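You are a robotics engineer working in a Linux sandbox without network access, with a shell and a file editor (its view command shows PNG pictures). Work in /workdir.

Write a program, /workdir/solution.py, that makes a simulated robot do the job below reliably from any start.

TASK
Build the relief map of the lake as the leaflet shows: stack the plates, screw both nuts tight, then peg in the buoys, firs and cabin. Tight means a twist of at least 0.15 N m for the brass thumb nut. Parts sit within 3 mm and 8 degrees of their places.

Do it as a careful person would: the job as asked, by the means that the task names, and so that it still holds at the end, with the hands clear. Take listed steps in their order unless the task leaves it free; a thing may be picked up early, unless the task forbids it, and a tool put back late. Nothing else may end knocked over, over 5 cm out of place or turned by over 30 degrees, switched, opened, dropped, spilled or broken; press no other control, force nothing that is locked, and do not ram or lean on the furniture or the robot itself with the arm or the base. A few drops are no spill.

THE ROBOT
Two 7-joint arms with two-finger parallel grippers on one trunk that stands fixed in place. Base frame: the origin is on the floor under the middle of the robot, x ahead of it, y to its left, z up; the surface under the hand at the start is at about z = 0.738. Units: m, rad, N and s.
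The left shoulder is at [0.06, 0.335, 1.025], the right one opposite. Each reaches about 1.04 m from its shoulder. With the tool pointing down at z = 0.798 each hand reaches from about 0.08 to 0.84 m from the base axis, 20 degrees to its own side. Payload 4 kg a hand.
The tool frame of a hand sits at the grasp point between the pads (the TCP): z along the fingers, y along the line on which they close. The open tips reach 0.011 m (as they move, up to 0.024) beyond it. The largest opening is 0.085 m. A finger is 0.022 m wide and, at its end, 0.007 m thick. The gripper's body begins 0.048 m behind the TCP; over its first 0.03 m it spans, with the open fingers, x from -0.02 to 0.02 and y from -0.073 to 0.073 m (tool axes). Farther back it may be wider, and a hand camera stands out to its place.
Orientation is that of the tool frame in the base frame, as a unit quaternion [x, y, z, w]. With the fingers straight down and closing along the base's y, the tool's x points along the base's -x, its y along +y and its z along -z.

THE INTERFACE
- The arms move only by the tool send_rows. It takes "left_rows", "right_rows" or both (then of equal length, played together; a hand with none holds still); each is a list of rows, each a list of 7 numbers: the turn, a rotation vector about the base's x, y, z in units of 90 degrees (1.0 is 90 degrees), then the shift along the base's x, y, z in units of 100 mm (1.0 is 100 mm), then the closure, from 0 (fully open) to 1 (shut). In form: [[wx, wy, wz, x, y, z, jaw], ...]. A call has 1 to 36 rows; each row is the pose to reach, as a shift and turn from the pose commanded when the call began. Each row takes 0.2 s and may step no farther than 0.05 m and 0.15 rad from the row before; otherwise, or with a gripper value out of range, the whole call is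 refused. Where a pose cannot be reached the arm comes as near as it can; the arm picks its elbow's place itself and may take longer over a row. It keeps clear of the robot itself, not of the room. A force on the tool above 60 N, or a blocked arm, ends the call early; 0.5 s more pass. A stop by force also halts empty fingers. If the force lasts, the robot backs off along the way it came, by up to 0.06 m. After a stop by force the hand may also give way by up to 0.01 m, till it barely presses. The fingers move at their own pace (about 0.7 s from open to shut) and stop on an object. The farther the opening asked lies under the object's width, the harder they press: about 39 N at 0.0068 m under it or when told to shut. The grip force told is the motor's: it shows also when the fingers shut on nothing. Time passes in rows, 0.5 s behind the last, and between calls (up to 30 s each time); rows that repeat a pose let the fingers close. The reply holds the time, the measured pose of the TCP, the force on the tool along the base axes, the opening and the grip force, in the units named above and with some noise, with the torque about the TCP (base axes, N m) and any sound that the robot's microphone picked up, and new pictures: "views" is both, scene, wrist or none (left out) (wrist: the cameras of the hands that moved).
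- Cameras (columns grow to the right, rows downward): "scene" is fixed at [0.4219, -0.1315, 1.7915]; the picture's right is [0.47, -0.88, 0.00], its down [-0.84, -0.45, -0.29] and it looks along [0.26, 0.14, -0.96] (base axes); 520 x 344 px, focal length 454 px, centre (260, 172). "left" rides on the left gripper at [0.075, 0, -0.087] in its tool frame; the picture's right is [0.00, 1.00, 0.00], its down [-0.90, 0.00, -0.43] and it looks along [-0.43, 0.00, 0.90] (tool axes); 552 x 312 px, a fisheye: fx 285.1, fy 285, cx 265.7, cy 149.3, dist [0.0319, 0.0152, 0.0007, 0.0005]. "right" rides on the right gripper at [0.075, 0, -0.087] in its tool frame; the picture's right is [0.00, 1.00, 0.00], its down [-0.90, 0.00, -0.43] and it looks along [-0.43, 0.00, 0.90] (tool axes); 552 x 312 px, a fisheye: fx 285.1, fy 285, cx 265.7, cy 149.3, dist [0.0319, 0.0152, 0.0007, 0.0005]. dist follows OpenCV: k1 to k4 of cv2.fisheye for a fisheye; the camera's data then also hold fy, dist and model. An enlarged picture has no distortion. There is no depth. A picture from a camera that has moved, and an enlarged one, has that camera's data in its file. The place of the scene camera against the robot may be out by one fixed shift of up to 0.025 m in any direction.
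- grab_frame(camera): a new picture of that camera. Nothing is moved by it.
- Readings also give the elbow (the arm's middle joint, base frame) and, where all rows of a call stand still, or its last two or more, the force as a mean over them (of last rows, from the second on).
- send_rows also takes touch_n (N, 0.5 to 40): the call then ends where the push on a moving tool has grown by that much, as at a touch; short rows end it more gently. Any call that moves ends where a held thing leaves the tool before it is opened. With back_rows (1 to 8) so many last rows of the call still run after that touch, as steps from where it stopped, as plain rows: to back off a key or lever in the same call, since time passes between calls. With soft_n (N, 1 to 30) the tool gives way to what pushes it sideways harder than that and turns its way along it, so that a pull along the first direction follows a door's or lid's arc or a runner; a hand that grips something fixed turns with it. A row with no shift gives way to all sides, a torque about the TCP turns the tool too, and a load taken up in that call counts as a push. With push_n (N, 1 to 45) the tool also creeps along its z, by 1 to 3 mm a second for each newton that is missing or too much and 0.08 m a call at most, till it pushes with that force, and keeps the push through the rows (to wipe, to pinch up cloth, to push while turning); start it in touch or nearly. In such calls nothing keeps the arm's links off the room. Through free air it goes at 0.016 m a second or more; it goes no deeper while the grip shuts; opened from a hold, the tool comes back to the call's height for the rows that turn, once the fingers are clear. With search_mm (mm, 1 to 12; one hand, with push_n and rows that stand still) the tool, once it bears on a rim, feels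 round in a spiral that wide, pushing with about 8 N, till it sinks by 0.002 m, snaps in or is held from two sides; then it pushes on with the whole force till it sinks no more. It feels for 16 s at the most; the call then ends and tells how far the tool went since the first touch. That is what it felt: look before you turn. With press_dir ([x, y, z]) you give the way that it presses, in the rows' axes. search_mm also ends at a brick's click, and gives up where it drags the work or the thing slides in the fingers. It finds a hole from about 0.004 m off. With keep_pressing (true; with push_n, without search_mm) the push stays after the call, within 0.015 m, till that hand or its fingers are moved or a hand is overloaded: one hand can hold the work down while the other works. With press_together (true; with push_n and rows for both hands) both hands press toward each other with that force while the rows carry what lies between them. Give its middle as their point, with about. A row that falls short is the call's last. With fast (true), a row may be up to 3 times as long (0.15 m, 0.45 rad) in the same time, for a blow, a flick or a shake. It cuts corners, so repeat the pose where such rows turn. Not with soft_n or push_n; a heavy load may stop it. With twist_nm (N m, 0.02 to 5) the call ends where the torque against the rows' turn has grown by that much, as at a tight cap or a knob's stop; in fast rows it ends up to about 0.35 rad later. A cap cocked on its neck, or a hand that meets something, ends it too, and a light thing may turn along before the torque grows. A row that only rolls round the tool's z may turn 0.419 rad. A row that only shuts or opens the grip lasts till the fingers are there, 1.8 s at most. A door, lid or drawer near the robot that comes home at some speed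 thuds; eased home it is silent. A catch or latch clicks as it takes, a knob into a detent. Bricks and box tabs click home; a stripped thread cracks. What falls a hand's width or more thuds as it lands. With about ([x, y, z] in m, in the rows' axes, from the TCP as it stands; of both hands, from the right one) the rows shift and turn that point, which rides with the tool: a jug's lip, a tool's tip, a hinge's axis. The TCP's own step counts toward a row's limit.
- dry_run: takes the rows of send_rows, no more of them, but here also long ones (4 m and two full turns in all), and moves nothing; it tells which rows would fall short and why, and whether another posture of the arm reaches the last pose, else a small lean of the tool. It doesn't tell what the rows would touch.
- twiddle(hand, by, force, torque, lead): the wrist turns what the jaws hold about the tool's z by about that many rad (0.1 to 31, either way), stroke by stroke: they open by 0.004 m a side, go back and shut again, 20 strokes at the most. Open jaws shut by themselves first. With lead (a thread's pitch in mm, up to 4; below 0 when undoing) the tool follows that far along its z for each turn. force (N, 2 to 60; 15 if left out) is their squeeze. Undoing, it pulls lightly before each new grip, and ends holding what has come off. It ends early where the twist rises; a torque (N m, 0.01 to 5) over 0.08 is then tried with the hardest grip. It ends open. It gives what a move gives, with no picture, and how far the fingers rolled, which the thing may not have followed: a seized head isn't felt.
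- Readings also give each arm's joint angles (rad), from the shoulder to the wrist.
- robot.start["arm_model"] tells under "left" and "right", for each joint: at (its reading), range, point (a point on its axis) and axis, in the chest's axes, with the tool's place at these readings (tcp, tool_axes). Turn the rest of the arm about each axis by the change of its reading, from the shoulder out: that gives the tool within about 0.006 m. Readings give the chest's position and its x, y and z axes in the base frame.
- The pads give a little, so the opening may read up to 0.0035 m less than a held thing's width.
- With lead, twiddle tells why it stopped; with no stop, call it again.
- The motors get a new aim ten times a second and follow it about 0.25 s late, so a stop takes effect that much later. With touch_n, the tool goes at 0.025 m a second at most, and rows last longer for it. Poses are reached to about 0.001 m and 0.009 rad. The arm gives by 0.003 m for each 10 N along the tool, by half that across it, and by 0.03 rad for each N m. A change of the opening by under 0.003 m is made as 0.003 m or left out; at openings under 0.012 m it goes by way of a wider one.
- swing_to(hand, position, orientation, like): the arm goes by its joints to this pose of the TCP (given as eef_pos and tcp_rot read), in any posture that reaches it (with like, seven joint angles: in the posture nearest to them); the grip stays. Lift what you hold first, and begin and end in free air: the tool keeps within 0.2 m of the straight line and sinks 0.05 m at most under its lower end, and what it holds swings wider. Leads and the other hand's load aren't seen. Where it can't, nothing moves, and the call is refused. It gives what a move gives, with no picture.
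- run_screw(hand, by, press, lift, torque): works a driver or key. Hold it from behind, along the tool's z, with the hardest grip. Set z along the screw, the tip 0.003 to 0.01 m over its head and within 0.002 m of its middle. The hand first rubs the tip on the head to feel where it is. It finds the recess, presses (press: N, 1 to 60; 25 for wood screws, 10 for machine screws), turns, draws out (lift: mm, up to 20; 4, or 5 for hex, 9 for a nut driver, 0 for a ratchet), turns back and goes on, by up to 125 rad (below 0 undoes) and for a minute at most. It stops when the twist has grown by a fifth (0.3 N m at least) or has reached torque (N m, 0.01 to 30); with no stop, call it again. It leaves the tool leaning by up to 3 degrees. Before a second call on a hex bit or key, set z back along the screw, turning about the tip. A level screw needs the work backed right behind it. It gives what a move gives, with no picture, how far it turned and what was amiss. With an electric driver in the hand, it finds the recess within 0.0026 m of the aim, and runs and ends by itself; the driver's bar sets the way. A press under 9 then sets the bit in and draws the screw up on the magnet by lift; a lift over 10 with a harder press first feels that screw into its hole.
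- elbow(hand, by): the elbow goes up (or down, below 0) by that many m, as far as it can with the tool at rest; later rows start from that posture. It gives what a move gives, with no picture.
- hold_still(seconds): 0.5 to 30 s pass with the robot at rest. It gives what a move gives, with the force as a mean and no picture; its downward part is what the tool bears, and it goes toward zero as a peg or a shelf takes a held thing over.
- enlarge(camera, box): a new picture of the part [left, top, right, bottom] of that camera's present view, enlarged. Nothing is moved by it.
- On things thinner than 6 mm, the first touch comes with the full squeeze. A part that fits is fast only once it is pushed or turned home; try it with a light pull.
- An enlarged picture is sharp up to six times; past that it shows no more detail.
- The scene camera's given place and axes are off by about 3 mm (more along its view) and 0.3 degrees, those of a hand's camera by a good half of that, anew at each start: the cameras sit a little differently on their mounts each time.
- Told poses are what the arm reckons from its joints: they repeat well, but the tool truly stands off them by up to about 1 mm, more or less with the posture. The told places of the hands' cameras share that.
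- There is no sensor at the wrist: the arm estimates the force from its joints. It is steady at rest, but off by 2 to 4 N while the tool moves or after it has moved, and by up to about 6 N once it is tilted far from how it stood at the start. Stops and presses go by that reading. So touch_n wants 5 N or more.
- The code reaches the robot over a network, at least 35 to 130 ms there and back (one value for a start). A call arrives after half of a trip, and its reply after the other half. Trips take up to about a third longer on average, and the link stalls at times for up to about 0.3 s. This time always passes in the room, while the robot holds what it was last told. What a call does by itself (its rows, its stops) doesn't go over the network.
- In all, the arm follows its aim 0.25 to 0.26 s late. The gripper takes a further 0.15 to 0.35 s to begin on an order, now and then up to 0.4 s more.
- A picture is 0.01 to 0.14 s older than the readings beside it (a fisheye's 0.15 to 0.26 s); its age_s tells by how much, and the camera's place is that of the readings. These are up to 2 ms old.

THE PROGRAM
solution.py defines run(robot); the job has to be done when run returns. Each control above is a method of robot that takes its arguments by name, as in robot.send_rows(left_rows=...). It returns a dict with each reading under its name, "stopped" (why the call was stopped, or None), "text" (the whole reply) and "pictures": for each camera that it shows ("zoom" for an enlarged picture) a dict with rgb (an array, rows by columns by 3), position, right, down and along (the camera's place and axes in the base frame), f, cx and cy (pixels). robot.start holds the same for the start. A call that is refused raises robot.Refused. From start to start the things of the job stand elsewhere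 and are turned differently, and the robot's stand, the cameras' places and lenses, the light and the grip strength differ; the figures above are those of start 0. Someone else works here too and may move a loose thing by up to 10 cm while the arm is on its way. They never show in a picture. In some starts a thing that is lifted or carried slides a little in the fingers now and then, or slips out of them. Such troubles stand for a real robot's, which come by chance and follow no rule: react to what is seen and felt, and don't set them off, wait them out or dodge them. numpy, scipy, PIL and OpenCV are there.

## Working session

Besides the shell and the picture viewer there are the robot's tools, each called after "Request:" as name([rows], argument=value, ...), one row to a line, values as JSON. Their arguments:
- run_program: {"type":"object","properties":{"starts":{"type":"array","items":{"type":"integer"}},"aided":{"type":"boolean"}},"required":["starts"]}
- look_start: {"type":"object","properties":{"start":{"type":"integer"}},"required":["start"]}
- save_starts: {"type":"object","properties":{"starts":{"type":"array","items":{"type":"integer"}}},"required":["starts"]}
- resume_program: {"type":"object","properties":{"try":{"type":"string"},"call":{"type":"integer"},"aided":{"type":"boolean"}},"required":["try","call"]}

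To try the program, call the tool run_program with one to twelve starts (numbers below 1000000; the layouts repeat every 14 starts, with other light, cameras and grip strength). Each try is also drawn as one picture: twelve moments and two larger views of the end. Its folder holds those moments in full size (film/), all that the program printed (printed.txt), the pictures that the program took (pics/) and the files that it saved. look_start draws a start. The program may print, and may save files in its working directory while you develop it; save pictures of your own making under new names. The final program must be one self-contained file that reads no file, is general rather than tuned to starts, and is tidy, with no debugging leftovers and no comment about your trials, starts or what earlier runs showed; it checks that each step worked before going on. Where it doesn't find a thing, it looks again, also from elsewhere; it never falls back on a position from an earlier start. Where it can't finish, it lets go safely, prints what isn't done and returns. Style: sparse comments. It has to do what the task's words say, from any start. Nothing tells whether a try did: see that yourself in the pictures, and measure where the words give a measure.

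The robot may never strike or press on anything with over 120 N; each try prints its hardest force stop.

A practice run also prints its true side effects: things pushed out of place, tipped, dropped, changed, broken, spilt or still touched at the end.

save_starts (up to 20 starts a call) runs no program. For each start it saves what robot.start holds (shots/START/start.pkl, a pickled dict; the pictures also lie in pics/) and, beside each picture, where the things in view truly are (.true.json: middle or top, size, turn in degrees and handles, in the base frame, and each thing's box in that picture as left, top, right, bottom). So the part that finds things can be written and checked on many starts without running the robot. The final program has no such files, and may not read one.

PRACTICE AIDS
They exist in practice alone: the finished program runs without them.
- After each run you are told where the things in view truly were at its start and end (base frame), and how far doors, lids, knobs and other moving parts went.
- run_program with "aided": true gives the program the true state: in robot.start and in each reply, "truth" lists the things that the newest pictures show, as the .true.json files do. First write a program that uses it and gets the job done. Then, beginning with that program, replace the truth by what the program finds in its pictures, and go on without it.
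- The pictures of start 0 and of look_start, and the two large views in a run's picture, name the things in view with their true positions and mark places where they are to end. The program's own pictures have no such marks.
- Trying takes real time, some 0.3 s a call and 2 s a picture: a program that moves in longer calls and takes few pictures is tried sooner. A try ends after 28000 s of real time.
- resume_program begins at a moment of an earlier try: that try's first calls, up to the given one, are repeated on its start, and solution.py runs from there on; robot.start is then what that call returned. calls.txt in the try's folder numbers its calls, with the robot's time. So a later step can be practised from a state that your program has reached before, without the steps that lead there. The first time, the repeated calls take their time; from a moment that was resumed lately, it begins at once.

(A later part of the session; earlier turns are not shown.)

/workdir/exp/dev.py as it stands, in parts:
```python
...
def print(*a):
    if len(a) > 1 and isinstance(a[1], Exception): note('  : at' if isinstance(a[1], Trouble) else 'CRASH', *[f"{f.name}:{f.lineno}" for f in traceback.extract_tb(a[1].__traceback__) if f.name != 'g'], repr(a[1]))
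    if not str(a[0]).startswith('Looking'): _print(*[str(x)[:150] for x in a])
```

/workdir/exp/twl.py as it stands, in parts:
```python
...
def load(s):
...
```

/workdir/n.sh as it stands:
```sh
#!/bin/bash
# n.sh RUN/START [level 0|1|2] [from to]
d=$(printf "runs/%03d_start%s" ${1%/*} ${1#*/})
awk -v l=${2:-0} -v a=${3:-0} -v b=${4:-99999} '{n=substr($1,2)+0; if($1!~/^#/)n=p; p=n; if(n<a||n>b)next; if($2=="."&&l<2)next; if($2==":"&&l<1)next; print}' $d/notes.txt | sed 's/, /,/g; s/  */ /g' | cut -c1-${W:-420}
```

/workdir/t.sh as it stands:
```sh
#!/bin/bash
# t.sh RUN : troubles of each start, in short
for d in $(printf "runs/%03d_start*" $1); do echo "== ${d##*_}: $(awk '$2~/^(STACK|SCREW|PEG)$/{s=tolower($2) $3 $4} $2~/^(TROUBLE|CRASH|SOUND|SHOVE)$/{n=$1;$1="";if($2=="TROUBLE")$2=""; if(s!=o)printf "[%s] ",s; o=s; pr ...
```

```bash
cd /workdir && cat src/f_plan.py
```

```text
SLACK = 8 * MM
RELEASE = 5 * MM


@dataclass
class Grip:
    """A thing's pose in the tool frame, and its width between the fingers."""
    hold: np.ndarray
    width: float
    cost: float = 0.0
    thing: Thing = None

    @property
    def bulk(self):
        return [apply(self.hold, solid) for solid in BULK[self.thing.kind]]


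@dataclass(eq=False)
class Target:
    """Poses, in a board's frame, any of which will do; entry is the height there at which the thing meets its seat."""
    board: Thing
    poses: np.ndarray
    costs: np.ndarray = 0.0
    entry: float = None
    turning: bool = False

    def in_world(self):
        return self.board.pose @ self.poses if self.board else self.poses

    def holds(self, part, margin=2.2 * MM):
        seat = self.in_world()[0]
        askew = abs(wrap(2 * (yaw_of(part.pose) - yaw_of(seat)))) / 2 if part.kind == "cabin" else 0
        return apart(part.pose, seat)[0] < margin and max(tilt_of(part.pose), askew) < 7 * DEG


@dataclass
class Plan:
    cost: float
    arm: Arm
    grip: Grip
    source: np.ndarray
    target: Target
    choice: int

    @property
    def goal(self):
        return self.target.in_world()[self.choice]


def twins(kind, T):
    """The poses in which a thing looks the same as at T."""
    step = 360 if kind in PLATES else 180 if kind == "cabin" else 15
    if step == 15 and tilt_of(T) > 3 * DEG:
        T = T @ pose(R=rot(z=np.arctan2(T[2, 1], T[2, 0])))
    return np.array([T @ pose(R=rot(z=degrees * DEG)) for degrees in range(0, 360, step)])


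def part_grips(kind):
    low, high, widths = GRIP_BANDS[kind]
    for (spin, width), angle in itertools.product(widths.items(), range(-180, 180, 5)):
        R = tool_axes(0, angle * DEG).T @ rot(z=spin * DEG)
        tip = tip_depth(width * MM) / MM
        for x, inset in itertools.product((-8, -4, 0, 4, 8), range(-3, 7)):
            foot = np.array([x, 0, tip - inset]) - R[:, 2] * (low + high) / 2
            band = foot + np.outer(np.linspace(low, high, 60), R[:, 2])
            depths = (tip - band[:, 2]) * (abs(band[:, 0]) < 10.5)
            contact = (high - low) * np.mean(depths > 0)
            if contact > 3.8 and depths.max() > 1.9:
                yield Grip(pose(foot * MM, R), width * MM, (6 / contact) ** 2 + (x / 16) ** 2 + (2 / depths.max()) ** 3)


def plate_grips(name):
    """One finger in the lake and the other on the outer edge."""
    for quarter in range(4):
        side = rot(z=quarter * 90 * DEG)
        shore = SHORES[name] @ side[:2, :2]
        half = HALF_SIZE[name][1 - quarter % 2]
        near = shore[np.roll(shore, -1, 0)[:, 0] > shore[:, 0]]
        near = near[np.argsort(near[:, 0])]
        for along in np.arange(near[0, 0] + 13, near[-1, 0] - 11, 2):
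            rims = half + np.interp([along - 11, along + 11], *near.T)
            width, slope = rims.max(), np.ptp(rims) / 22
            if width > 72 or slope > 0.13:
                continue
            tip = tip_depth(width * MM) / MM
            pad = box(np.linspace(-11, 11, 23), [0], tip - np.arange(20))
            for heading, lean, lift in itertools.product((0, 180), range(-20, 25, 5), (1, 2)):
                R = tool_axes(heading * DEG, lean * DEG)
                points = pad @ R.T
                height = lift - points[:, 2].min()
                sunk = points[points[:, 2] + height < 8, 0]
                tool = pose(np.array([along - (sunk.min() + sunk.max()) / 2, width / 2 - half, height]) * MM, R)
                cost = 12 * slope + (along / 45) ** 2 + 4 * (quarter % 2) + (lean / 12) ** 4 + 0.5 * (lift - 1)
                yield Grip(inverse(pose(R=side) @ tool), width * MM, cost)


@cache
def grips_of(kind):
    grips = list(plate_grips(kind) if kind in PLATES else part_grips(kind))
    return grips, np.array([inverse(grip.hold) for grip in grips])


def undersides(boxes, spacing):
    """Points on those faces of the hand's boxes that can look down."""
    points = []
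    for sides in boxes:
        x, y, z = (np.linspace(*ends, int(np.ptp(ends) / spacing) + 2) for ends in sides)
        points += [box(x, y, z[-1:]), box(sides[0], y, z[:-1])]
    return np.vstack(points) * MM


@cache
def hand_points(millimetres):
    fingers = finger_boxes(millimetres * MM)
    return undersides(fingers[:4], 3.6), np.r_[undersides(fingers[4:] + BODY_BOXES[:4], 13), undersides(BODY_BOXES[4:], 30)]


def crowding(maps, tools, openings):
    """A cost for how near each tool pose comes to other things; infinite where it touches."""
    hands = [hand_points(round(opening / MM)) for opening in openings]
    fingers, body = apply_each(tools, np.vstack([hand[0] for hand in hands])), apply_each(tools, hands[-1][1])
    hits = [(World.grid.read(image, points) > points[..., 2]).any(1)
            for image, points in zip(maps, (fingers, fingers, fingers, body))]
    return np.where(hits[0] | hits[3], np.inf, 0.8 * hits[1] + 0.3 * hits[2])


def cheapest(maps, tools, costs, openings):
    """The least of the costs once crowding is added, and its index."""
    best = (np.inf, None)
    order = np.argsort(costs)[:np.isfinite(costs).sum()]
    for begin in range(0, len(order), 12):
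        batch = order[begin:begin + 12]
        if costs[batch[0]] >= best[0]:
            break
        totals = costs[batch] + crowding(maps, tools[batch], openings)
        if totals.min() < best[0]:
            best = (totals.min(), batch[np.argmin(totals)])
    return best


def best_of(choices):
    """The cheapest choice without its leading cost, or None if there is none to be had."""
    cost, *choice = min(choices, key=lambda choice: choice[0], default=[np.inf])
    return choice if np.isfinite(cost) else None


def effort(arm, tools_on_thing, poses):
    """The cost of reaching a thing, for each grip and each of its poses."""
    if len(poses) > 48:
        return np.hstack([effort(arm, tools_on_thing, half) for half in np.array_split(poses, 2)])
    upward = np.einsum("pi,gij->gpj", poses[:, 2, :3], tools_on_thing[:, :3, :3])
    lean = np.arctan2(upward[..., 0], -upward[..., 2]) / DEG
    grip, place = np.nonzero((abs(upward[..., 1]) < 0.25) & (lean > -51) & (lean < 62))
    costs = np.full(lean.shape, np.inf)
    if len(grip):
        costs[grip, place] = arm.strain(poses[place] @ tools_on_thing[grip]) + ((lean[grip, place] - 5) / 64) ** 2
    return costs


class Access:
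    """What it costs an arm to hold a thing at a target, grip by grip; crowding is added on demand."""

    def __init__(self, arm, kind, target, maps, gaps):
        self.poses, self.maps, self.gaps = target.in_world(), maps, np.array(gaps)
        self.grips, self.tools = grips_of(kind)
        self.costs = np.float32(effort(arm, self.tools, self.poses) + target.costs)
        if target.turning:
            self.costs = maximum_filter1d(self.costs, 7, axis=1, mode="wrap")
        self.bounds, self.choices = self.costs.min(1, initial=np.inf), {}

    def settle(self, index):
        if index not in self.choices:
            self.bounds[index], self.choices[index] = cheapest(
                self.maps, self.poses @ self.tools[index], self.costs[index], self.grips[index].width + self.gaps)
        return self.bounds[index]


class Planner:
    """Chooses grips and ways for one thing among all the others."""

    def __init__(self, world, arms, thing=None, ignored=()):
        self.world, self.arms, self.thing = world, arms, thing
        self.heights = world.heights(without=[thing, *ignored])
        self.here = thing and Target(None, twins(thing.kind, thing.pose))
        self.accesses = {}

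    @staticmethod
    def padded(heights):
        return [cv2.dilate(heights, kernel) + above * MM for kernel, above in
                ((np.ones((3, 3), np.uint8), 0.5), (disc(3), 0.9), (disc(5), 0.9), (disc(9), 5))]

    @cached_property
    def round_goal(self):
        return self.padded(self.heights)

    @cached_property
    def round_source(self):
        """Next to the thing, the height at which it was seen counts for more than that of its support."""
        heights = self.heights.copy()
        foot = np.vstack(self.thing.bulk)[:, 2].min()
        heights[abs(heights - foot) < 2.5 * MM] = foot
        if self.thing.kind in PLATES:
            for solid in self.thing.bulk:
                self.world.grid.cover(heights, solid)
        return self.padded(heights)

    def access(self, arm, target):
        kind = self.thing.kind
        if (arm, target) not in self.accesses:
            if target is self.here:
                maps, gaps = self.round_source, [SLACK] if kind in PLATES else [0, SLACK]
            else:
                maps, gaps = self.round_goal, [0, RELEASE if target.board else SLACK]
            self.accesses[arm, target] = Access(arm, kind, target, maps, gaps)
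        return self.accesses[arm, target]

    def transfer(self, targets, start=None, limit=np.inf):
        """The best way to bring the thing to one of the targets in one go, or None."""
        grips, tools = grips_of(self.thing.kind)
        best = None
        for target, arm in itertools.product(targets, self.arms):
            taking, placing = self.access(arm, start or self.here), self.access(arm, target)
            bounds = taking.bounds + placing.bounds + [grip.cost for grip in grips]
            for index in np.argsort(bounds):
                if bounds[index] >= limit:
                    break
                first, second = (placing, taking) if start else (taking, placing)
                cost = grips[index].cost + first.settle(index)
                if cost + second.bounds[index] < limit and cost + second.settle(index) < limit:
                    limit = cost + second.bounds[index]
                    best = Plan(limit, arm, grips[index], taking.poses[taking.choices[index]] @ tools[index],
                                target, placing.choices[index])
        return best

    def blockers(self, plan, parts):
        """The parts that the hand would come too near."""
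        tools = np.array([plan.source, plan.goal @ inverse(plan.grip.hold)])
        hand = apply_each(tools, np.vstack(hand_points(round((plan.grip.width + SLACK) / MM)))).reshape(-1, 3)
        return [part for part in parts if cdist(np.vstack(part.bulk), hand).min() < 8 * MM]

    def placing(self, arm, target):
        """Which of the target's poses suits the thing as it is held, or None."""
        tool, goals, width = inverse(arm.load.hold), target.in_world(), arm.load.width
        costs = effort(arm, tool[None], goals)[0] + target.costs
        return cheapest(self.round_goal, pose(1.5 * MM * UP) @ goals @ tool, costs, [width, width + RELEASE])[1]

    def free_poses(self, turns):
        """Poses in which the thing, turned in one of these ways, would lie on the bare table with room round it."""
        world, kind = self.world, self.thing.kind
        room = cv2.distanceTransform(world.tabletop & (self.heights < world.table + MM), cv2.DIST_L2, 3) * MM
        points = box(np.linspace(-0.1, 0.1, 15), np.linspace(-0.07, 0.07, 11), [0]) if kind in PLATES else SHAPES[kind].points
        poses = np.array([shifted(T, (x, y, 0)) for T in [resting(kind, R, np.zeros(2), world.table) for R in turns]
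                          for x in np.arange(0.33, 0.8, 0.03) for y in np.arange(-0.48, 0.5, 0.03)])
        return poses[world.grid.read(room, apply_each(poses, points)).min(1) > (0.015 if kind in PLATES else 0.03)]

    def refuge(self, arm):
        """A tool pose near by that sets the load down on the table, however it is held."""
        load = arm.load
        turns = [rot(z=degrees * DEG) @ (arm.aim @ load.hold)[:3, :3] for degrees in range(0, 360, 15)]
        tools = self.free_poses(turns) @ inverse(load.hold)
        for _ in range(8 if len(tools) else 0):
            costs = arm.strain(tools) + 3 * np.linalg.norm(tools[:, :2, 3] - (0.5, 0), axis=1)
            _, best = cheapest(self.round_goal, tools, costs, [load.width + RELEASE])
            if best is not None:
                return tools[best]
            tools[:, 2, 3] += 3 * MM
        raise Trouble("there is no room to set the load down")

    def stroke(self, arm, tool, axis, back=True):
        """Poses of a clockwise turn about an upright axis, through the tool pose, as long as arm and room allow."""
        ends = []
        for way in (1 if back else 0, -1):
            angles = way * np.arange(0, 85, 5) * DEG
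            poses = np.array([turned(tool, rot(z=angle), axis) for angle in angles[1:]])
            poses[:, 2, 3] += 2 * MM
            free = np.isfinite(arm.strain(poses) + crowding(self.round_goal, poses, [NUT + SLACK]))
            ends.append(angles[np.cumprod(free).sum()])
        return [turned(tool, rot(z=ends[0] - share * np.ptp(ends)), axis) for share in [0, *eased(np.ptp(ends) / 0.12)]]

    def rolling_grip(self, arm, heading, foot):
        """The most upright tool pose that has a nut on its axis, with the pads as deep as the plate allows."""
        leans = np.arange(-30, 31, 2) * DEG
        top, tips = GRIP_BANDS["nut"][1] * MM, (2 + 14 * abs(np.sin(leans))) * MM
        tools = np.array([pose(foot + (top + tip) / 2 * UP, tool_axes(heading, lean)) @ pose(((top - tip) / 2 - tip_depth(NUT)) * UP)
                          for lean, tip in zip(leans, tips)])
        _, best = cheapest(self.round_goal, tools, arm.strain(tools) + 12 * abs(leans), [NUT + SLACK])
        if best is None:
            raise Trouble("there is no way to try the nut")
        return tools[best]

    def haul(self):
        """An arm, a pose of its shut fingers in a plate's lake, and a free way to draw the plate within reach."""
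        plate, world = self.thing, self.world
        ways = at_height(np.vstack([circle(24) * length for length in np.arange(0.03, 0.17, 0.015)]), 0)
        points = apply(plate.pose, box(np.linspace(-0.1, 0.1, 41), np.linspace(-0.07, 0.07, 29), [0]))
        swept = np.array([world.grid.read(self.heights, points + np.linspace(0.2, 1.1, 8)[:, None, None] * way) for way in ways])
        pushing = (swept > world.table + 2 * MM).mean((1, 2)) * 100 + (swept > world.table + 0.011).any((1, 2)) * 5
        ends = np.array([shifted(plate.pose, 0.85 * way) for way in ways])
        tips = pose(-tip_depth(0) * UP)
        options = [(pose(apply(plate.pose, np.r_[LAKE, 2 + 11 * np.sin(lean)] * MM), tool_axes(heading, lean)) @ tips, lean)
                   for heading in np.arange(-90, 91, 15) * DEG for lean in np.arange(0, 45, 5) * DEG]
        tools, leans = map(np.array, zip(*options))
        choices = []
        for arm in self.arms:
            costs = effort(arm, grips_of(plate.kind)[1], ends) + [[grip.cost] for grip in grips_of(plate.kind)[0]]
            costs = costs.min(0) + pushing + 8 * np.linalg.norm(ways, axis=1)
            cost, best = cheapest(self.round_source, tools, arm.strain(tools) + 2 * leans, [0])
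            if cost + costs.min() < np.inf:
                choices.append((cost + costs.min(), arm, tools[best], ways[np.argmin(costs)]))
        if not choices:
            return None
        arm, tool, way = best_of(choices)
        toward = way / np.linalg.norm(way)
        play = np.max((SHORES[plate.kind] - LAKE) @ (toward @ plate.pose[:3, :2])) * MM - 8 * MM
        return arm, tool, way + play * toward

    def nudge(self):
        """An arm, a pose of its shut fingers beside a hemmed-in part, and a way to push the part into the open."""
        part, points, lengths = self.thing, np.vstack(self.thing.bulk), np.arange(0, 0.17, 0.005)
        room = cv2.distanceTransform(np.uint8(self.heights < part.centre[2] - 2 * MM), cv2.DIST_L2, 3) * MM
        choices = []
        for degrees, aside, quarter, lean in itertools.product(range(0, 360, 15), range(-8, 9, 4), range(4), (0, 20 * DEG)):
            bearing = yaw_of(self.world.top.pose) + degrees * DEG
            axes = rot(z=bearing)
            behind, _, below = ((points - part.centre) @ axes).min(0)
            tips = part.centre + axes @ [behind - 17 * MM, aside * MM, below + (2.5 + 11 * np.sin(lean)) * MM]
            tool = pose(tips, tool_axes(bearing + quarter * 90 * DEG, lean)) @ pose(-tip_depth(0) * UP)
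            if np.isinf(crowding(self.round_source, tool[None], [0])):
                continue
            ways = np.outer(lengths, axes[:, 0])
            path = np.array([shifted(tool, way) for way in ways])
            hemmed = 600 * np.maximum(0.035 - self.world.grid.read(room, part.centre + ways - 0.01 * axes[:, 0]), 0)
            near = crowding(self.round_source, path, [0])
            for arm in self.arms:
                costs = np.maximum.accumulate(arm.strain(path) + near) + hemmed + 10 * lengths + (aside / 8) ** 2 + lean
                end = 4 + np.argmin(costs[4:])
                choices.append((costs[end], arm, tool, ways[end]))
        return best_of(choices)

    def scoop(self):
        """An arm, a pose and an opening at which its fingers sink deepest astride a part, drawing it off the wall."""
        part, choices = self.thing, []
        low, high, widths = GRIP_BANDS[part.kind]
        middle, width = apply(part.pose, (low + high) / 2 * MM * UP), widths[0] * MM
        axis = np.arctan2(part.pose[1, 2], part.pose[0, 2])
        for degrees, lean, aside, along in itertools.product(range(0, 360, 10), range(-40, 41, 20), range(-7, 8), (-4, 0, 4)):
            R = tool_axes(axis + degrees * DEG, lean * DEG)
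            askew, opening = abs(R[:, 1] @ part.pose[:3, 2]), width + 2 * abs(aside) * MM + SLACK
            if askew > 0.55:
                continue
            corner = middle + (aside * R[:, 1] + along * np.cross(R[:, 1], UP)) * MM
            tool = pose(corner, R) @ pose((9 * MM * np.sign(lean), 0, -tip_depth(width)))
            narrow, wide = (apply(tool, hand_points(round(gap / MM))[0]) for gap in (width - MM, opening))
            sunk, astride = ((self.world.grid.read(self.heights, tips) - tips[:, 2]).max() for tips in (narrow, wide))
            over = narrow[:, 2].min() - middle[2]
            if over + astride < 0.4 * width and over + sunk < 3 * MM:
                cost = max(over + sunk, -4 * MM) / MM + (aside / 6) ** 2 + (along / 4) ** 2 + 8 * askew ** 2 + (lean / 50) ** 2
                cost += crowding(self.round_goal, shifted(tool, (astride + 9 * MM) * UP)[None], [opening])[0]
                choices += [(cost + arm.strain(tool[None])[0], arm, shifted(tool, sunk * UP), opening) for arm in self.arms]
        return best_of(choices)

    def detour(self, targets, stations, limit):
        """The first leg of the best way by one of the stations, or None."""
        best, found = None, 0
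        for station in stations:
            first = self.transfer([station], limit=limit - 0.3)
            second = first and self.transfer(targets, station, limit - first.cost)
            if second:
                first.cost += second.cost
                best, limit = first, first.cost
            for arm in self.arms:
                del self.accesses[arm, station]
            found += best is not None
            if found > 40:
                break
        return best

    def safe_height(self, arm, path):
        """The height of the tool at which hand and load clear everything along a path."""
        heights = cv2.dilate(np.maximum(self.heights, self.world.table + 0.047), np.ones((31, 31), np.uint8))
        points = [*hand_points(round(arm.opening / MM)), *hand_points(round((1 - arm.jaw) * FULL_OPENING / MM))]
        if arm.load:
            points += arm.load.bulk + [solid.mean(0) for solid in arm.load.bulk]
        path = np.array(path)
        points = apply_each(path, np.vstack(points))
        return min((self.world.grid.read(heights, points) - points[..., 2] + path[:, 2:3, 3]).max() + 0.015, 1.15)
```

```bash
cd /workdir && cat exp/dev.py | head -120; ./t.sh 34 | grep -A25 -E "start(76|81)" | cut -c1-200 | head -80
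```

```text
import pickle, time, traceback, sys
np.set_printoptions(suppress=True, linewidth=220)
LOG = {'views': [], 'fits': [], 'n': 0, 'calls': 0, 'txt': [], 'states': []}
def note(*a):
    LOG['txt'].append(f"#{LOG['calls']} " + ' '.join(str(x) for x in a))
def mm(v): return np.round(np.array(v) / MM, 1).tolist()
def dpose(A, B): return f"d{mm(A[:3,3]-B[:3,3])} r{np.round(rotvec(A[:3,:3]@B[:3,:3].T)/DEG,1).tolist()}"
CAP = 3300
class Cap(BaseException): pass
_call = Arm.call
def call(self, control, **k):
    LOG['calls'] += 1
    r = _call(self, control, **k)
    LOG.setdefault('t0', r.get('time') or 0)
    if (r.get('time') or 0) > LOG['t0'] + CAP: raise Cap('time cap')
    h = self.side
    if control == 'enlarge':
        r['pictures']['zoom']['n'] = LOG['n']; LOG['n'] += 1
    else:
        rows = k.get(h + '_rows')
        note('  .', h[0], control if not rows else f'rows{len(rows)}', {a: b for a, b in k.items() if isinstance(b, (int, float))} or '', 't', r.get('time'),
             mm(self.pose[:3, 3]), 'F', r.get(h + '_wrist_force'), 'T', r.get(h + '_ft_torque'), 'w', round(self.opening / MM, 1), r.get(h + '_grasp_force'), r['stopped'] or '')
        dj = self.joints - self.postures(self.pose[None])[0]
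        if abs(dj).max() > .9 or control == 'swing_to': note('  . JOINTS', self.joints.round(1).tolist(), dj.round(1).tolist())
        snd = {a: b for a, b in r.items() if 'sound' in a or 'heard' in a or 'thud' in str(b)[:200]}
        if snd: note('SOUND', str(snd)[:150])
        if control == 'twiddle' or r['stopped'] or 'push_n' in k: note('  . TEXT', r['text'][:r['text'].find('time:')][:500], {a: b for a, b in r.items() if a not in self.robot.start})
    return r
Arm.call = call
_init = View.__init__
def init(self, picture, *a):
    _init(self, picture, *a)
    self.id = len(LOG['views'])
    LOG['views'].append(({k: v for k, v in picture.items() if k != 'rgb'}, a, LOG['calls']))
View.__init__ = init
_fit = fit
def fit(shape, guess, views, *a, **k):
    T, q = _fit(shape, guess, views, *a, **k)
    name = next((n for n, s in SHAPES.items() if s is shape), 'pads')
    by = sys._getframe(1).f_code.co_name
    if by != 'explain':
        note('  : fit', len(LOG['fits']), by, name, [v.id for v in views], f'q{q:.2f}', dpose(T, guess))
        LOG['fits'].append((name, guess, T, [v.id for v in views], a, k))
    return T, q
fit = fit
def desc(x):
    if isinstance(x, Thing): return f"{x.kind}@{np.round(x.pose[:3,3]/MM).astype(int).tolist()}" + ('' if x.upright else f'tilt{tilt_of(x.pose)/DEG:.0f}')
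    if isinstance(x, Plan):
        G = x.target.in_world()[x.choice or 0] @ inverse(x.grip.hold)
        o = lambda T: f"h{heading_of(T)/DEG:.0f} l{np.arctan2(T[2,0],-T[2,2])/DEG:.0f}"
        return f"[{x.arm.side} c{x.cost:.1f} g{x.grip.cost:.1f} w{x.grip.width/MM:.0f} {o(x.source)} -> {x.target.board.kind if x.target.board else 'table'} {np.round(G[:2,3]/MM).astype(int).tolist()} {o(G)}]"
    if isinstance(x, (list, tuple)): return '(' + ','.join(desc(y) for y in x) + ')'
    if isinstance(x, float): return f'{x:.4f}'
    return str(x) if isinstance(x, (str, bool, int, np.bool_)) else ''
def trace(cls, name, before=False, state=False):
    if not hasattr(cls, name): return
    f = getattr(cls, name)
    def g(self, *a, **k):
        if before: note(name.upper(), *map(desc, a))
        t = time.process_time()
        r = f(self, *a, **k)
        if not before: note(' ' + name, *map(desc, a), '=', desc(r), f'{time.process_time()-t:.0f}s')
        if state:
            note('  : state', len(LOG['states']))
            LOG['states'].append((LOG['calls'], __import__('zlib').compress(pickle.dumps(dict(
                w={k: v for k, v in vars(self.world).items() if k not in ('boards', 'loose', 'fitted')},
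                boards={k: v.pose for k, v in self.world.boards.items()}, loose=[(p.kind, p.pose) for p in self.world.loose],
                fitted={k: (p.kind, p.pose) for k, p in self.world.fitted.items()}, tight=self.world.tight, wound=self.wound,
                arms=[{k: getattr(a, k) for k in ('told_mount', 'mount', 'balance', 'aim', 'jaw')} | {'lens': {k: v for k, v in a.lens.items() if k != 'rgb'}} for a in self.arms])))))
        if name == 'survey': note(' world', round(self.world.table, 4), *map(desc, list(self.world.boards.values()) + self.world.loose))
        return r
    setattr(cls, name, g)
for n in ('stack', 'clear_away', 'screw', 'peg', 'take', 'recover'): trace(Job, n, before=True, state=n != 'take')
trace(Job, 'survey', state=True)
for n in ('plan',): trace(Job, n)
trace(Arm, 'press'); trace(Arm, 'roll'); trace(Job, 'shove', before=True); trace(Job, 'scoop', before=True); trace(World, 'refine_part')
_tinit = Trouble.__init__
def tinit(self, *a): _tinit(self, *a); note('TROUBLE', *a)
Trouble.__init__ = tinit
def restore(job, blob):
    S = pickle.loads(__import__('zlib').decompress(blob)); w = job.world; vars(w).update(S['w'])
    w.boards = {k: Thing(k, T) for k, T in S['boards'].items()}; w.loose = [Thing(*p) for p in S['loose']]; w.fitted = {k: Thing(*p) for k, p in S['fitted'].items()}
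    w.tight = S['tight']; job.wound = S.get('wound', Counter())
    for a, d in zip(job.arms, S['arms']): vars(a).update(d); a.lens['rgb'] = np.zeros((312, 552, 3)); job.calibrated.add(a)
def logged(f):
    def run(robot):
        try: f(robot)
        except (Exception, Cap): print(traceback.format_exc()[-150:]); note(*[f"{f.name}:{f.lineno}" for f in traceback.extract_tb(sys.exc_info()[2])], repr(sys.exc_info()[1]))
        finally:
            pickle.dump(LOG, open('log.pkl', 'wb')); open('notes.txt', 'w').write('\n'.join(LOG['txt']) + '\n')
    return run
if 'run' in globals(): run = logged(run)
_print = print
def print(*a):
    if len(a) > 1 and isinstance(a[1], Exception): note('  : at' if isinstance(a[1], Trouble) else 'CRASH', *[f"{f.name}:{f.lineno}" for f in traceback.extract_tb(a[1].__traceback__) if f.name != 'g'], repr(a[1]))
    if not str(a[0]).startswith('Looking'): _print(*[str(x)[:150] for x in a])
== start76: [stackgreen] #149 SHOVE green@[735, -117, 740]; #149 there is no way to get at green plate; [screw(-85,-55)] #246 left hand did not arrive: out of reach; [peg(red,teal,(33.5500,34.6000))] 
== start77: [peg(white,purple,(-15.4000,8.8000))] #612 DROP white lake; [peg(yellow,blue,(54.5500,-6.0000))] #704 DROP yellow lake; [peg(red,blue,(-38.4500,-6.0000))] #742 there was no good grip on re
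== start78: [screw(85,55)] #383 DROP nut lake; #423 there was no good grip on nut; #496 nut is not to be seen on its post; #571"; #597 nut part is not where it was; #623 SHOVE nut@[763, -32, 802]tilt1
== start79: [stackpurple] #72 left hand did not arrive: out of reach; #75"; [stackteal] #182 left hand did not arrive: stopped in row 10 (left hand): hel; [peg(white,purple,(-15.4000,8.8000))] #661 th
== start80: [stackgreen] #216 right hand did not arrive: out of reach; [screw(85,55)] #527 SOUND {'heard': 'thud'}; #527 DROP nut gap; [peg(red,teal,(33.5500,34.6000))] #907 DROP red gap; #946 there w
== start81: [stackpurple] #62 left arm was stopped: stopped in row 6 (left hand): held thi; [screw(85,55)] #506 DROP nut lake; #544 there was no good grip on nut; #578 nut has slipped; #664 nut does n
== start82: [peg(yellow,blue,(54.5500,-6.0000))] #663 DROP yellow gap; [peg(yellow,teal,(-35.9500,40.0000))] #773 SHOVE yellow@[634, 192, 741]tilt90; #783 there was no good grip on yellow buoy; [peg(c
== start83: [screw(85,55)] #398 DROP nut gap; #441 there was no good grip on nut; #488 left hand did not arrive: out of reach; #499 fingers missed nut; [peg(fir,green,(53,60))] #967 DROP fir lake; #99
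```

```bash
cd /workdir && for r in 026 027 034; do for d in runs/${r}_start*; do echo $d $(grep -c "out of reach" $d/notes.txt) $(grep "TROUBLE.*out of reach" $d/notes.txt | cut -d' ' -f1 | head -8 | tr '\n' ' ') "| ref" $(grep "TROUBLE.*swing_to was ref" $d/notes.txt | cut -d' ' -f1 | head -5| tr '\n' ' '); done; done; python3 -c "
import pickle
S=pickle.load(open('shots/0/start.pkl','rb'));M=S['arm_model']
for k,v in M['left'].items(): print(k,v)
print(M.keys())"
```

```text
runs/026_start51 0 | ref
runs/026_start54 0 | ref
runs/026_start55 1 #723 | ref
runs/026_start56 0 | ref
runs/026_start57 0 | ref
runs/026_start59 0 | ref
runs/026_start60 0 | ref
runs/026_start61 2 #822 | ref
runs/026_start62 1 #219 | ref
runs/026_start63 0 | ref
runs/027_start64 0 | ref
runs/027_start65 0 | ref
runs/027_start66 1 #606 | ref
runs/027_start67 1 #440 | ref #1176
runs/027_start68 2 #76 | ref
runs/027_start69 3 #37 #628 | ref
runs/027_start70 0 | ref
runs/027_start71 0 | ref
runs/027_start72 0 | ref
runs/027_start73 2 #163 | ref
runs/034_start74 0 | ref
runs/034_start75 0 | ref
runs/034_start76 11 #246 #1171 #1175 #1179 #1183 #1187 #1191 #1195 | ref #1173 #1177 #1181 #1185 #1189
runs/034_start77 0 | ref #1201
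runs/034_start78 0 | ref
runs/034_start79 3 #72 #75 | ref
runs/034_start80 2 #216 | ref #1160
runs/034_start81 13 #1173 #1466 #1470 #1474 #1478 #1482 #1486 #1490 | ref #1468 #1472 #1476 #1480 #1484
runs/034_start82 0 | ref
runs/034_start83 1 #488 | ref
at [0.0576, 0.38048, -0.63739, 1.46747, 0.22742, 1.36816, 2.43561]
range [[-3.05433, 3.05433], [-2.19911, 2.19911], [-3.05433, 3.05433], [0.03491, 2.53073], [-3.05433, 3.05433], [-2.04204, 2.04204], [-3.05433, 3.05433]]
point [[0.06, 0.33, -0.1284], [0.0603, 0.3354, 0.0], [0.1387, 0.3372, 0.1953], [0.2129, 0.3278, 0.3921], [0.3644, 0.1904, 0.3516], [0.4432, 0.1229, 0.3303], [0.443, 0.1227, 0.1628]]
axis [[0.0, 0.0, -1.0], [0.0576, 0.9983, 0.0], [0.3707, -0.0214, 0.9285], [0.5979, 0.7705, -0.221], [0.7451, -0.6359, -0.2011], [0.6491, 0.7607, -0.0001], [0.0, -0.0001, -1.0]]
slides [False, False, False, False, False, False, False]
tcp [0.443, 0.1227, 0.0208]
tool_axes [[-1.0, 0.0004, 0.0], [0.0004, 1.0, -0.0001], [0.0, -0.0001, -1.0]]
dict_keys(['left', 'right'])
```

```bash
cd /workdir && W=170 ./n.sh 34/76 2 1135 1180 | grep -v "fit " | sed 's/F \[[^]]*\] T \[[^]]*\]//' | cut -c1-170
```

```text
#1135 . r rows8 t 2668.0 [503.9,-32.2,832.7]  w 15.5 28.6 
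#1136 . r rows13 t 2671.2 [442.4,-200.4,832.9]  w 15.5 28.6 
#1138 . r rows7 t 2673.5 [442.0,-200.5,832.0]  w 15.5 28.8 
#1139 . r rows18 {'touch_n': 12} t 2677.7 [442.2,-200.6,774.4]  w 15.5 28.7 
#1139 . JOINTS [0.9,0.7,0.7,2.1,-0.8,0.6,-0.5] [0.5,0.1,0.7,0.0,-1.0,0.1,0.9]
#1140 . r rows9 {'touch_n': 6} t 2680.1 [442.3,-200.4,770.1]  w 15.5 29.0 
#1140 . JOINTS [0.9,0.8,0.7,2.1,-0.8,0.6,-0.5] [0.5,0.1,0.7,0.0,-1.0,0.1,0.9]
#1140 press 0.0010 6 = 0.0003 0s
#1141 . r rows2 t 2681.5 [442.4,-200.5,770.1]  w 20.8 0.1 
#1141 . JOINTS [0.9,0.8,0.7,2.0,-0.8,0.6,-0.5] [0.5,0.1,0.7,0.0,-0.9,0.1,0.9]
#1142 . r rows11 t 2684.3 [442.4,-200.7,819.7]  w 20.8 0.0 
#1142 plan fir@[436,-193,754]tilt105 (,) = [right c7.5 g3.2 w16 h-50 l-45 -> table [492,-289] h-30 l60] 6s
#1142 plan fir@[436,-193,754]tilt105 (,) (cabin@[420,91,744]) = [right c7.5 g3.2 w16 h-50 l-45 -> table [492,-289] h-30 l60] 6s
#1143 . r rows5 t 2698.4 [441.8,-200.8,832.0]  w 85.3 0.1 
#1144 . r rows20 t 2703.0 [430.8,-233.3,831.8]  w 85.3 0.1 
#1146 . r rows8 t 2705.4 [477.3,-195.6,820.9]  w 85.3 0.1 
#1147 refine_part fir@[437,-194,755]tilt106 (,) = 1s
#1147 TAKE fir@[437,-194,755]tilt106 [right c7.5 g3.2 w16 h-51 l-46 -> table [492,-289] h-30 l60]
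#1148 . r rows5 t 2708.1 [477.3,-195.4,830.4]  w 23.6 0.1 
#1149 . r rows7 t 2710.1 [454.9,-215.6,830.1]  w 23.6 0.0 
#1150 . r rows19 {'touch_n': 12} t 2714.5 [454.8,-215.7,769.3]  w 23.6 0.0 
#1152 . r rows2 t 2716.1 [454.9,-215.8,769.6]  w 15.2 29.2 
#1153 . r rows8 t 2718.3 [454.7,-215.5,839.2]  w 15.2 28.7 
#1154 . r rows33 t 2725.5 [491.3,-289.6,838.8]  w 15.2 28.4 
#1156 . r rows7 t 2727.9 [490.9,-289.6,828.8]  w 15.2 28.6 
#1157 . r rows18 {'touch_n': 12} t 2732.1 [490.7,-289.1,770.3]  w 15.2 29.1 
#1158 . r rows9 {'touch_n': 6} t 2734.6 [491.0,-289.0,766.9]  w 15.2 29.0 
#1158 press 0.0010 6 = 0.0014 0s
#1159 . r rows2 t 2736.2 [490.9,-289.0,766.9]  w 20.1 0.1 
#1160 . r rows11 t 2739.0 [491.1,-289.6,815.7]  w 20.1 0.1 
#1160 : state 32
#1160 plan fir@[510,-299,744] () = [right c2.6 g0.9 w16 h45 l30 -> green [680,218] h16 l30] 1s
#1161 . r rows5 t 2741.1 [491.5,-289.2,831.7]  w 85.3 0.0 
#1162 . r rows27 t 2747.2 [528.7,-323.0,830.9]  w 85.3 0.0 
#1162 . JOINTS [-0.0,0.6,0.4,2.1,1.8,-0.7,-0.9] [0.3,0.0,0.4,0.0,3.0,-1.2,-3.0]
#1164 . r rows8 t 2749.5 [485.9,-281.0,827.6]  w 85.3 0.0 
#1164 . JOINTS [0.0,0.5,0.3,2.3,1.6,-0.6,-0.7] [0.2,0.0,0.3,0.0,3.1,-1.0,-3.1]
#1165 refine_part fir@[510,-301,744] (,) = 0s
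#1165 TAKE fir@[510,-301,744] [right c2.6 g0.9 w16 h45 l30 -> green [680,218] h16 l30]
#1166 . r rows7 t 2752.5 [507.6,-303.8,831.7]  w 23.9 0.0 
#1166 . JOINTS [0.0,0.6,0.3,2.2,1.8,-0.6,-0.8] [0.2,0.0,0.3,0.0,3.1,-1.1,-3.1]
#1167 . r rows17 {'touch_n': 12} t 2756.5 [507.7,-303.8,777.9]  w 23.9 0.1 
#1169 . r rows2 t 2758.3 [508.0,-303.8,777.5]  w 16.1 28.2 
#1170 . r rows8 t 2760.6 [508.2,-303.7,849.8]  w 16.1 28.6 
#1170 . JOINTS [0.0,0.5,0.3,2.2,1.8,-0.6,-0.9] [0.2,0.0,0.3,0.0,3.0,-1.1,-3.0]
#1171 . r rows23 t 2765.6 [680.6,169.4,865.2]  w 16.1 28.7 
#1171 . JOINTS [1.2,1.4,1.6,0.9,1.7,-1.2,-3.1] [0.4,0.4,1.6,0.0,1.3,-2.0,-2.4]
#1171 TROUBLE the right hand did not arrive: out of reach
#1172 . r rows9 t 2766.8 [679.9,170.4,884.6]  w 16.1 29.0 
#1172 . JOINTS [1.2,1.4,1.6,0.9,1.7,-1.2,-3.1] [0.4,0.3,1.6,0.1,1.4,-2.0,-2.5]
#1173 TROUBLE swing_to was refused: it found no way there; nothing moved
#1173 : at run:2088 peg:2226 peg:1945 put:1872 bring:1806 measure_seat:1799 look_twice:1619 travel:1571 swing:1067 call:2115 call:986 Trouble('swing_to was refused: it fo
#1173 RECOVER
#1174 . l rows2 t 2767.9 [470.1,459.7,1029.9]  w 85.3 0.1 
#1175 . r rows20 t 2772.8 [442.3,-50.6,772.5]  w 16.1 28.3 
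#1175 . JOINTS [1.2,1.3,1.4,2.2,1.3,-1.7,-0.8] [0.8,0.6,1.4,0.0,-0.2,-1.2,-0.2]
#1175 TROUBLE the right hand did not arrive: out of reach
#1176 . r rows9 t 2775.2 [440.0,-52.3,866.8]  w 16.1 28.7 
#1176 . JOINTS [1.2,1.1,1.6,2.1,1.6,-1.7,-0.9] [0.9,0.6,1.6,0.0,2.6,-2.2,-2.8]
#1177 TROUBLE swing_to was refused: it found no way there; nothing moved
#1177 : at run:2081 recover:2064 lay_down:1858 travel:1571 swing:1067 call:2115 call:986 Trouble('swing_to was refused: it found no way there; nothing moved')
#1177 RECOVER
#1178 . l rows2 t 2776.3 [470.1,459.6,1029.9]  w 85.3 0.0 
#1179 . r rows9 t 2779.0 [439.9,-51.9,768.7]  w 16.1 29.2 
#1179 . JOINTS [1.2,1.3,1.4,2.2,1.3,-1.7,-0.8] [0.8,0.6,1.4,0.0,-0.2,-1.2,-0.2]
#1179 TROUBLE the right hand did not arrive: out of reach
#1180 . r rows9 t 2781.4 [440.1,-52.7,857.2]  w 16.1 28.9 
#1180 . JOINTS [1.2,1.1,1.6,2.1,1.5,-1.7,-0.9] [0.9,0.6,1.6,0.0,2.6,-2.2,-2.9]
```

```bash
cd /workdir && W=170 ./n.sh 34/81 2 1440 1472 | grep -v "fit " | sed 's/F \[[^]]*\] T \[[^]]*\]//' | cut -c1-170; grep "TROUBLE.*refused" runs/034_start81/notes.txt | head -1;  grep "TROUBLE.*refused" runs/034_start77/notes.txt | head -1
```

```text
#1441 . r rows7 {'touch_n': 12} t 3418.2 [796.5,104.9,818.3]  w 16.0 21.7 
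#1441 . JOINTS [0.3,1.3,-0.9,0.8,-1.9,-0.8,2.6] [-0.3,0.1,-0.9,-0.0,-1.9,-1.3,2.6]
#1443 . r rows12 {'touch_n': 10} t 3421.5 [796.8,105.4,815.1]  w 16.0 21.6 
#1443 . JOINTS [0.3,1.3,-0.9,0.8,-1.9,-0.8,2.6] [-0.3,0.1,-0.9,-0.0,-1.9,-1.3,2.6]
#1443 press 0.0012 10 = 0.0062 0s
#1444 . r rows7 t 3423.5 [796.5,105.5,817.9]  w 16.0 22.2 
#1444 . JOINTS [0.3,1.3,-1.0,0.8,-1.9,-0.8,2.6] [-0.3,0.1,-1.0,-0.0,-1.9,-1.3,2.6]
#1446 . r rows7 {'touch_n': 12} t 3425.8 [795.5,104.4,818.7]  w 16.0 21.7 
#1446 . JOINTS [0.3,1.3,-1.0,0.8,-1.9,-0.8,2.6] [-0.3,0.1,-1.0,-0.0,-1.9,-1.3,2.6]
#1448 . r rows12 {'touch_n': 10} t 3429.1 [794.6,104.7,808.6]  w 16.0 22.1 
#1448 . JOINTS [0.3,1.3,-0.9,0.8,-1.9,-0.8,2.6] [-0.3,0.1,-0.9,-0.0,-1.9,-1.3,2.6]
#1448 press 0.0012 10 = -0.0003 0s
#1450 . r rows7 {'touch_n': 7} t 3431.3 [794.7,104.7,808.2]  w 16.0 21.7 
#1450 . JOINTS [0.3,1.3,-0.9,0.8,-1.9,-0.8,2.6] [-0.3,0.2,-0.9,-0.0,-1.9,-1.3,2.6]
#1450 press 0.0010 7 = 0.0018 0s
#1451 . r rows2 t 3432.5 [794.8,104.6,806.5]  w 20.7 0.4 
#1451 . JOINTS [0.3,1.3,-0.9,0.8,-1.9,-0.8,2.6] [-0.3,0.1,-0.9,-0.0,-1.9,-1.3,2.6]
#1452 . r rows11 t 3435.2 [795.0,105.2,856.6]  w 20.7 0.1 
#1452 . JOINTS [0.3,1.3,-1.0,0.8,-1.9,-0.8,2.6] [-0.3,0.2,-1.0,-0.0,-1.9,-1.5,2.7]
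#1453 . r rows7 t 3437.3 [809.8,78.6,856.8]  w 84.7 0.1 
#1453 . JOINTS [0.2,1.3,-1.0,0.8,-1.9,-0.8,2.7] [-0.3,0.2,-1.0,-0.0,-1.9,-1.5,2.6]
#1455 . r rows8 t 3439.5 [779.9,131.1,856.5]  w 84.7 0.1 
#1455 . JOINTS [0.3,1.3,-1.0,0.8,-1.9,-0.9,2.6] [-0.3,0.2,-1.0,-0.0,-2.0,-1.5,2.7]
#1456 : state 41
#1456 PEG (fir,green,(-90,-24))
#1456 CLEAR_AWAY fir@[635,126,746]tilt105
#1456 plan fir@[635,126,746]tilt105 (,) = [right c8.1 g1.3 w16 h40 l24 -> table [529,-280] h70 l24] 8s
#1456 plan fir@[635,126,746]tilt105 (,) (cabin@[562,165,734]) = [right c8.1 g1.3 w16 h40 l24 -> table [496,-386] h-43 l24] 8s
#1457 . r rows13 t 3459.8 [657.4,113.5,843.6]  w 84.7 0.2 
#1457 . JOINTS [0.4,1.1,-0.9,1.1,-1.8,-1.0,2.5] [-0.4,0.2,-0.9,-0.0,-2.2,-1.7,2.7]
#1459 . r rows8 t 3462.1 [619.0,157.6,823.5]  w 84.7 0.1 
#1459 . JOINTS [0.5,1.1,-0.9,1.1,-1.8,-1.0,2.4] [-0.4,0.2,-0.9,-0.0,-2.3,-1.7,2.8]
#1460 refine_part fir@[636,127,748]tilt105 (,) = 1s
#1460 TAKE fir@[636,127,748]tilt105 [right c1.5 g0.7 w16 h36 l30 -> table [533,-287] h66 l30]
#1461 . r rows11 t 3466.2 [638.2,128.6,828.0]  w 23.5 0.0 
#1461 . JOINTS [0.3,1.1,-0.9,1.3,-1.8,-0.8,2.3] [-0.4,0.2,-0.9,-0.0,-1.9,-1.2,2.4]
#1462 . r rows19 {'touch_n': 12} t 3470.5 [638.3,128.8,765.5]  w 23.5 0.0 
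#1462 . JOINTS [0.3,1.2,-0.8,1.3,-1.7,-0.7,2.2] [-0.4,0.2,-0.8,-0.0,-1.8,-1.0,2.3]
#1464 . r rows2 t 3472.2 [638.4,128.9,765.6]  w 16.0 21.4 
#1464 . JOINTS [0.3,1.2,-0.8,1.3,-1.7,-0.7,2.2] [-0.4,0.2,-0.8,-0.0,-1.8,-1.0,2.3]
#1465 . r rows8 t 3474.4 [638.9,128.7,827.4]  w 16.0 21.7 
#1465 . JOINTS [0.3,1.1,-0.9,1.3,-1.8,-0.8,2.3] [-0.4,0.2,-0.9,-0.0,-1.9,-1.2,2.4]
#1466 . r rows20 t 3478.9 [550.2,-221.4,826.8]  w 16.0 21.4 
#1466 . JOINTS [-0.7,1.7,-1.9,1.9,-1.5,-1.4,3.1] [-0.7,1.1,-1.9,-0.0,-0.5,-2.0,1.1]
#1466 TROUBLE the right hand did not arrive: out of reach
#1467 . r rows9 t 3481.2 [550.5,-221.0,927.2]  w 16.0 21.8 
#1467 . JOINTS [-0.7,1.5,-2.0,1.8,-1.7,-1.5,3.1] [-0.7,1.1,-2.0,-0.0,-1.0,-2.2,1.4]
#1468 TROUBLE swing_to was refused: it found no way there; nothing moved
#1468 : at run:2088 peg:2226 peg:1942 handiest:1928 clear_away:1888 fetch:1791 put:1872 bring:1808 travel:1571 swing:1067 call:2115 call:986 Trouble('swing_to was refused
#1468 RECOVER
#1469 . l rows2 t 3482.3 [469.9,460.2,1030.2]  w 85.3 0.0 
#1469 . JOINTS [-0.9,0.5,-0.9,1.5,0.4,1.4,-0.0] [-0.6,0.2,-0.9,-0.0,0.4,0.1,-0.3]
#1470 . r rows22 t 3487.7 [480.0,63.2,827.0]  w 16.0 21.9 
#1470 . JOINTS [0.3,1.4,-1.5,1.7,-1.3,-1.7,1.2] [-0.7,0.6,-1.5,-0.0,-2.2,-2.2,2.9]
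#1470 TROUBLE the right hand did not arrive: out of reach
#1471 . r rows9 t 3490.0 [480.3,63.3,927.1]  w 16.0 21.7 
#1471 . JOINTS [0.3,1.2,-1.6,1.6,-1.5,-1.7,1.3] [-0.7,0.6,-1.6,-0.0,-2.1,-2.4,2.7]
#1472 TROUBLE swing_to was refused: it found no way there; nothing moved
#1472 : at run:2081 recover:2064 lay_down:1858 travel:1571 swing:1067 call:2115 call:986 Trouble('swing_to was refused: it found no way there; nothing moved')
#1472 RECOVER
#1468 TROUBLE swing_to was refused: it found no way there; nothing moved
#1201 TROUBLE swing_to was refused: it found no way there; nothing moved
```

```bash
cd /workdir && for c in 26/55:723 26/61:822 26/62:219 27/66:606 27/67:440 27/68:76 27/69:37 27/69:628 27/73:163 34/76:246 34/79:72 34/80:216 34/81:1173 34/83:488; do r=${c%%:*}; n=${c##*:}; echo "== $c"; W=170 ./n.sh $r 2 $((n-1)) $((n+3)) | grep -E "  \. |TROUBLE" | grep -v TEXT | sed 's/F \[[^]]*\] T \[[^]]*\]//; s/ t [0-9.]*//; s/  w .*//; s/TROUBLE.*reach/OOR/' | awk '{printf "%s | ", $0} END {print ""}' | sed 's/#[0-9]* //g; s/\. JOINTS/J/g' | cut -c1-520; done
```

```text
== 26/55:723
OOR | 
== 26/61:822
OOR | 
== 26/62:219
OOR | 
== 27/66:606
OOR | 
== 27/67:440
OOR | 
== 27/68:76
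OOR | 
== 27/69:37
OOR | 
== 27/69:628
OOR | 
== 27/73:163
OOR | 
== 34/76:246
OOR | 
== 34/79:72
OOR | OOR | 
== 34/80:216
OOR | 
== 34/81:1173
OOR | 
== 34/83:488
OOR | 
```

```bash
cd /workdir && cat > exp/oor.py <<'E'
import sys,re
for c in sys.argv[1:]:
    r,n=c.split(':'); r,s=r.split('/'); n=int(n); out=[]
    for t in open('runs/%03d_start%s/notes.txt'%(int(r),s)):
        if not t.startswith('#'): continue
        k=int(t.split()[0][1:])
        if n-1<=k<=n+3:
            if 'TROUBLE' in t: out.append('OOR' if 'reach' in t else t[t.find('TROUBLE'):][:40].strip())
            elif 'JOINTS' in t: out.append('J'+re.findall(r'\[.*?\]',t)[0].replace(' ',''))
            elif re.search(r'\. [lr] ',t): out.append(' '.join(t.split()[2:4])+str([round(x) for x in eval(re.findall(r'\[.*?\]',t)[0])]).replace(' ',''))
    print(c,' '.join(out))
E
python3 exp/oor.py 26/55:723 26/61:822 26/62:219 27/66:606 27/67:440 27/68:76 27/69:37 27/69:628 27/73:163 34/76:246 34/79:72 34/80:216 34/81:1173 34/83:488
```

```text
26/55:723 r rows17[791,-19,856] J[-0.0,1.5,-1.7,0.9,-1.5,-1.2,3.1] OOR r rows10[771,-22,956] J[-0.0,1.3,-1.7,0.9,-1.6,-1.3,3.1] r swing_to[761,-62,951] J[0.2,1.1,-0.1,0.4,-0.5,1.5,1.3] r rows9[781,-58,850]
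26/61:822 r rows9[523,175,835] J[1.5,1.1,0.9,1.4,-0.4,0.5,-0.8] r rows17[524,175,786] J[1.5,1.2,0.9,1.4,-0.5,0.5,-0.8] OOR l rows2[470,460,1030] r rows2[523,175,786] J[1.5,1.2,0.9,1.4,-0.5,0.5,-0.8] r rows7[523,176,835] J[1.6,1.1,1.0,1.4,-0.4,0.5,-0.7]
26/62:219 l rows18[654,225,866] J[0.7,1.4,1.9,1.2,1.6,-1.9,-3.1] OOR l rows9[652,224,881] J[0.7,1.3,1.8,1.2,1.7,-1.8,-3.1] l swing_to[652,209,961] J[0.2,0.8,-0.0,1.0,0.0,1.4,-1.4] l rows9[652,210,861]
27/66:606 r rows15[796,-30,853] J[-0.1,1.5,-1.6,1.0,-1.6,-1.0,3.1] OOR r rows10[795,-32,886] J[-0.1,1.5,-1.8,1.0,-1.5,-1.2,3.1] r swing_to[793,-60,947] J[0.1,1.2,0.0,0.4,-0.6,1.4,1.3] r rows9[798,-61,848]
27/67:440 r rows15[804,-32,870] J[-0.0,1.3,-1.4,0.8,-1.8,-1.1,3.1] OOR r rows10[789,-35,970] J[-0.0,1.3,-1.8,0.8,-1.5,-1.4,3.1] r swing_to[782,-66,964] J[0.2,1.1,-0.0,0.3,-0.4,1.5,1.2] r rows9[796,-64,865]
27/68:76 l rows10[733,382,825] l rows19[733,382,769] OOR l rows2[734,382,768] l rows7[734,382,823] r rows2[470,-460,1030]
27/69:37 l rows7[724,286,824] l rows18[725,285,768] OOR l rows2[725,285,769] l rows7[724,285,823] r rows2[470,-460,1030]
27/69:628 r rows16[792,-16,862] J[-0.0,1.5,-1.7,0.9,-1.6,-1.2,3.1] OOR r rows10[777,-20,957] J[-0.0,1.3,-1.8,0.8,-1.6,-1.3,3.1] r swing_to[767,-54,956] J[0.2,1.1,-0.0,0.4,-0.5,1.5,1.2] r rows9[784,-51,856]
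27/73:163 l rows7[360,-170,832] l rows19[360,-171,776] OOR l rows2[360,-171,776] l rows7[359,-170,830] r rows2[470,-460,1030]
34/76:246 l rows18[655,225,859] J[0.7,1.5,1.9,1.2,1.5,-1.9,-3.1] OOR l rows9[654,226,890] J[0.7,1.4,1.9,1.1,1.6,-2.0,-3.1] l swing_to[652,210,955] J[0.2,0.8,-0.0,1.0,0.0,1.4,-1.4] l rows9[653,210,855]
34/79:72 l rows2[692,91,781] l rows11[691,92,827] OOR l rows2[691,92,826] r rows2[469,-460,1030] l rows20[559,271,1065] OOR
34/80:216 r rows8[767,-224,835] r rows19[767,-225,780] OOR l rows2[470,460,1030] r rows2[767,-225,780] r rows7[766,-225,834]
34/81:1173 r rows8[436,63,812] J[1.8,1.3,1.1,2.4,-3.0,1.0,1.9] OOR r rows9[436,62,816] J[1.8,1.3,1.1,2.4,-3.0,0.9,1.9] r swing_to[424,85,911] J[1.1,0.6,0.0,2.3,-0.7,-0.9,0.2] r rows9[422,85,811]
34/83:488 l rows27[398,248,827] J[0.5,1.3,1.5,2.2,1.8,-2.0,-3.1] l rows6[401,257,827] J[0.5,1.3,1.5,2.2,1.8,-2.0,-3.1] OOR l rows9[399,258,842] J[0.5,1.2,1.5,2.2,1.9,-2.0,-3.1] l swing_to[467,331,928] J[-0.5,0.4,0.0,2.1,-0.9,0.9,-0.9] l rows9[467,331,828]
```

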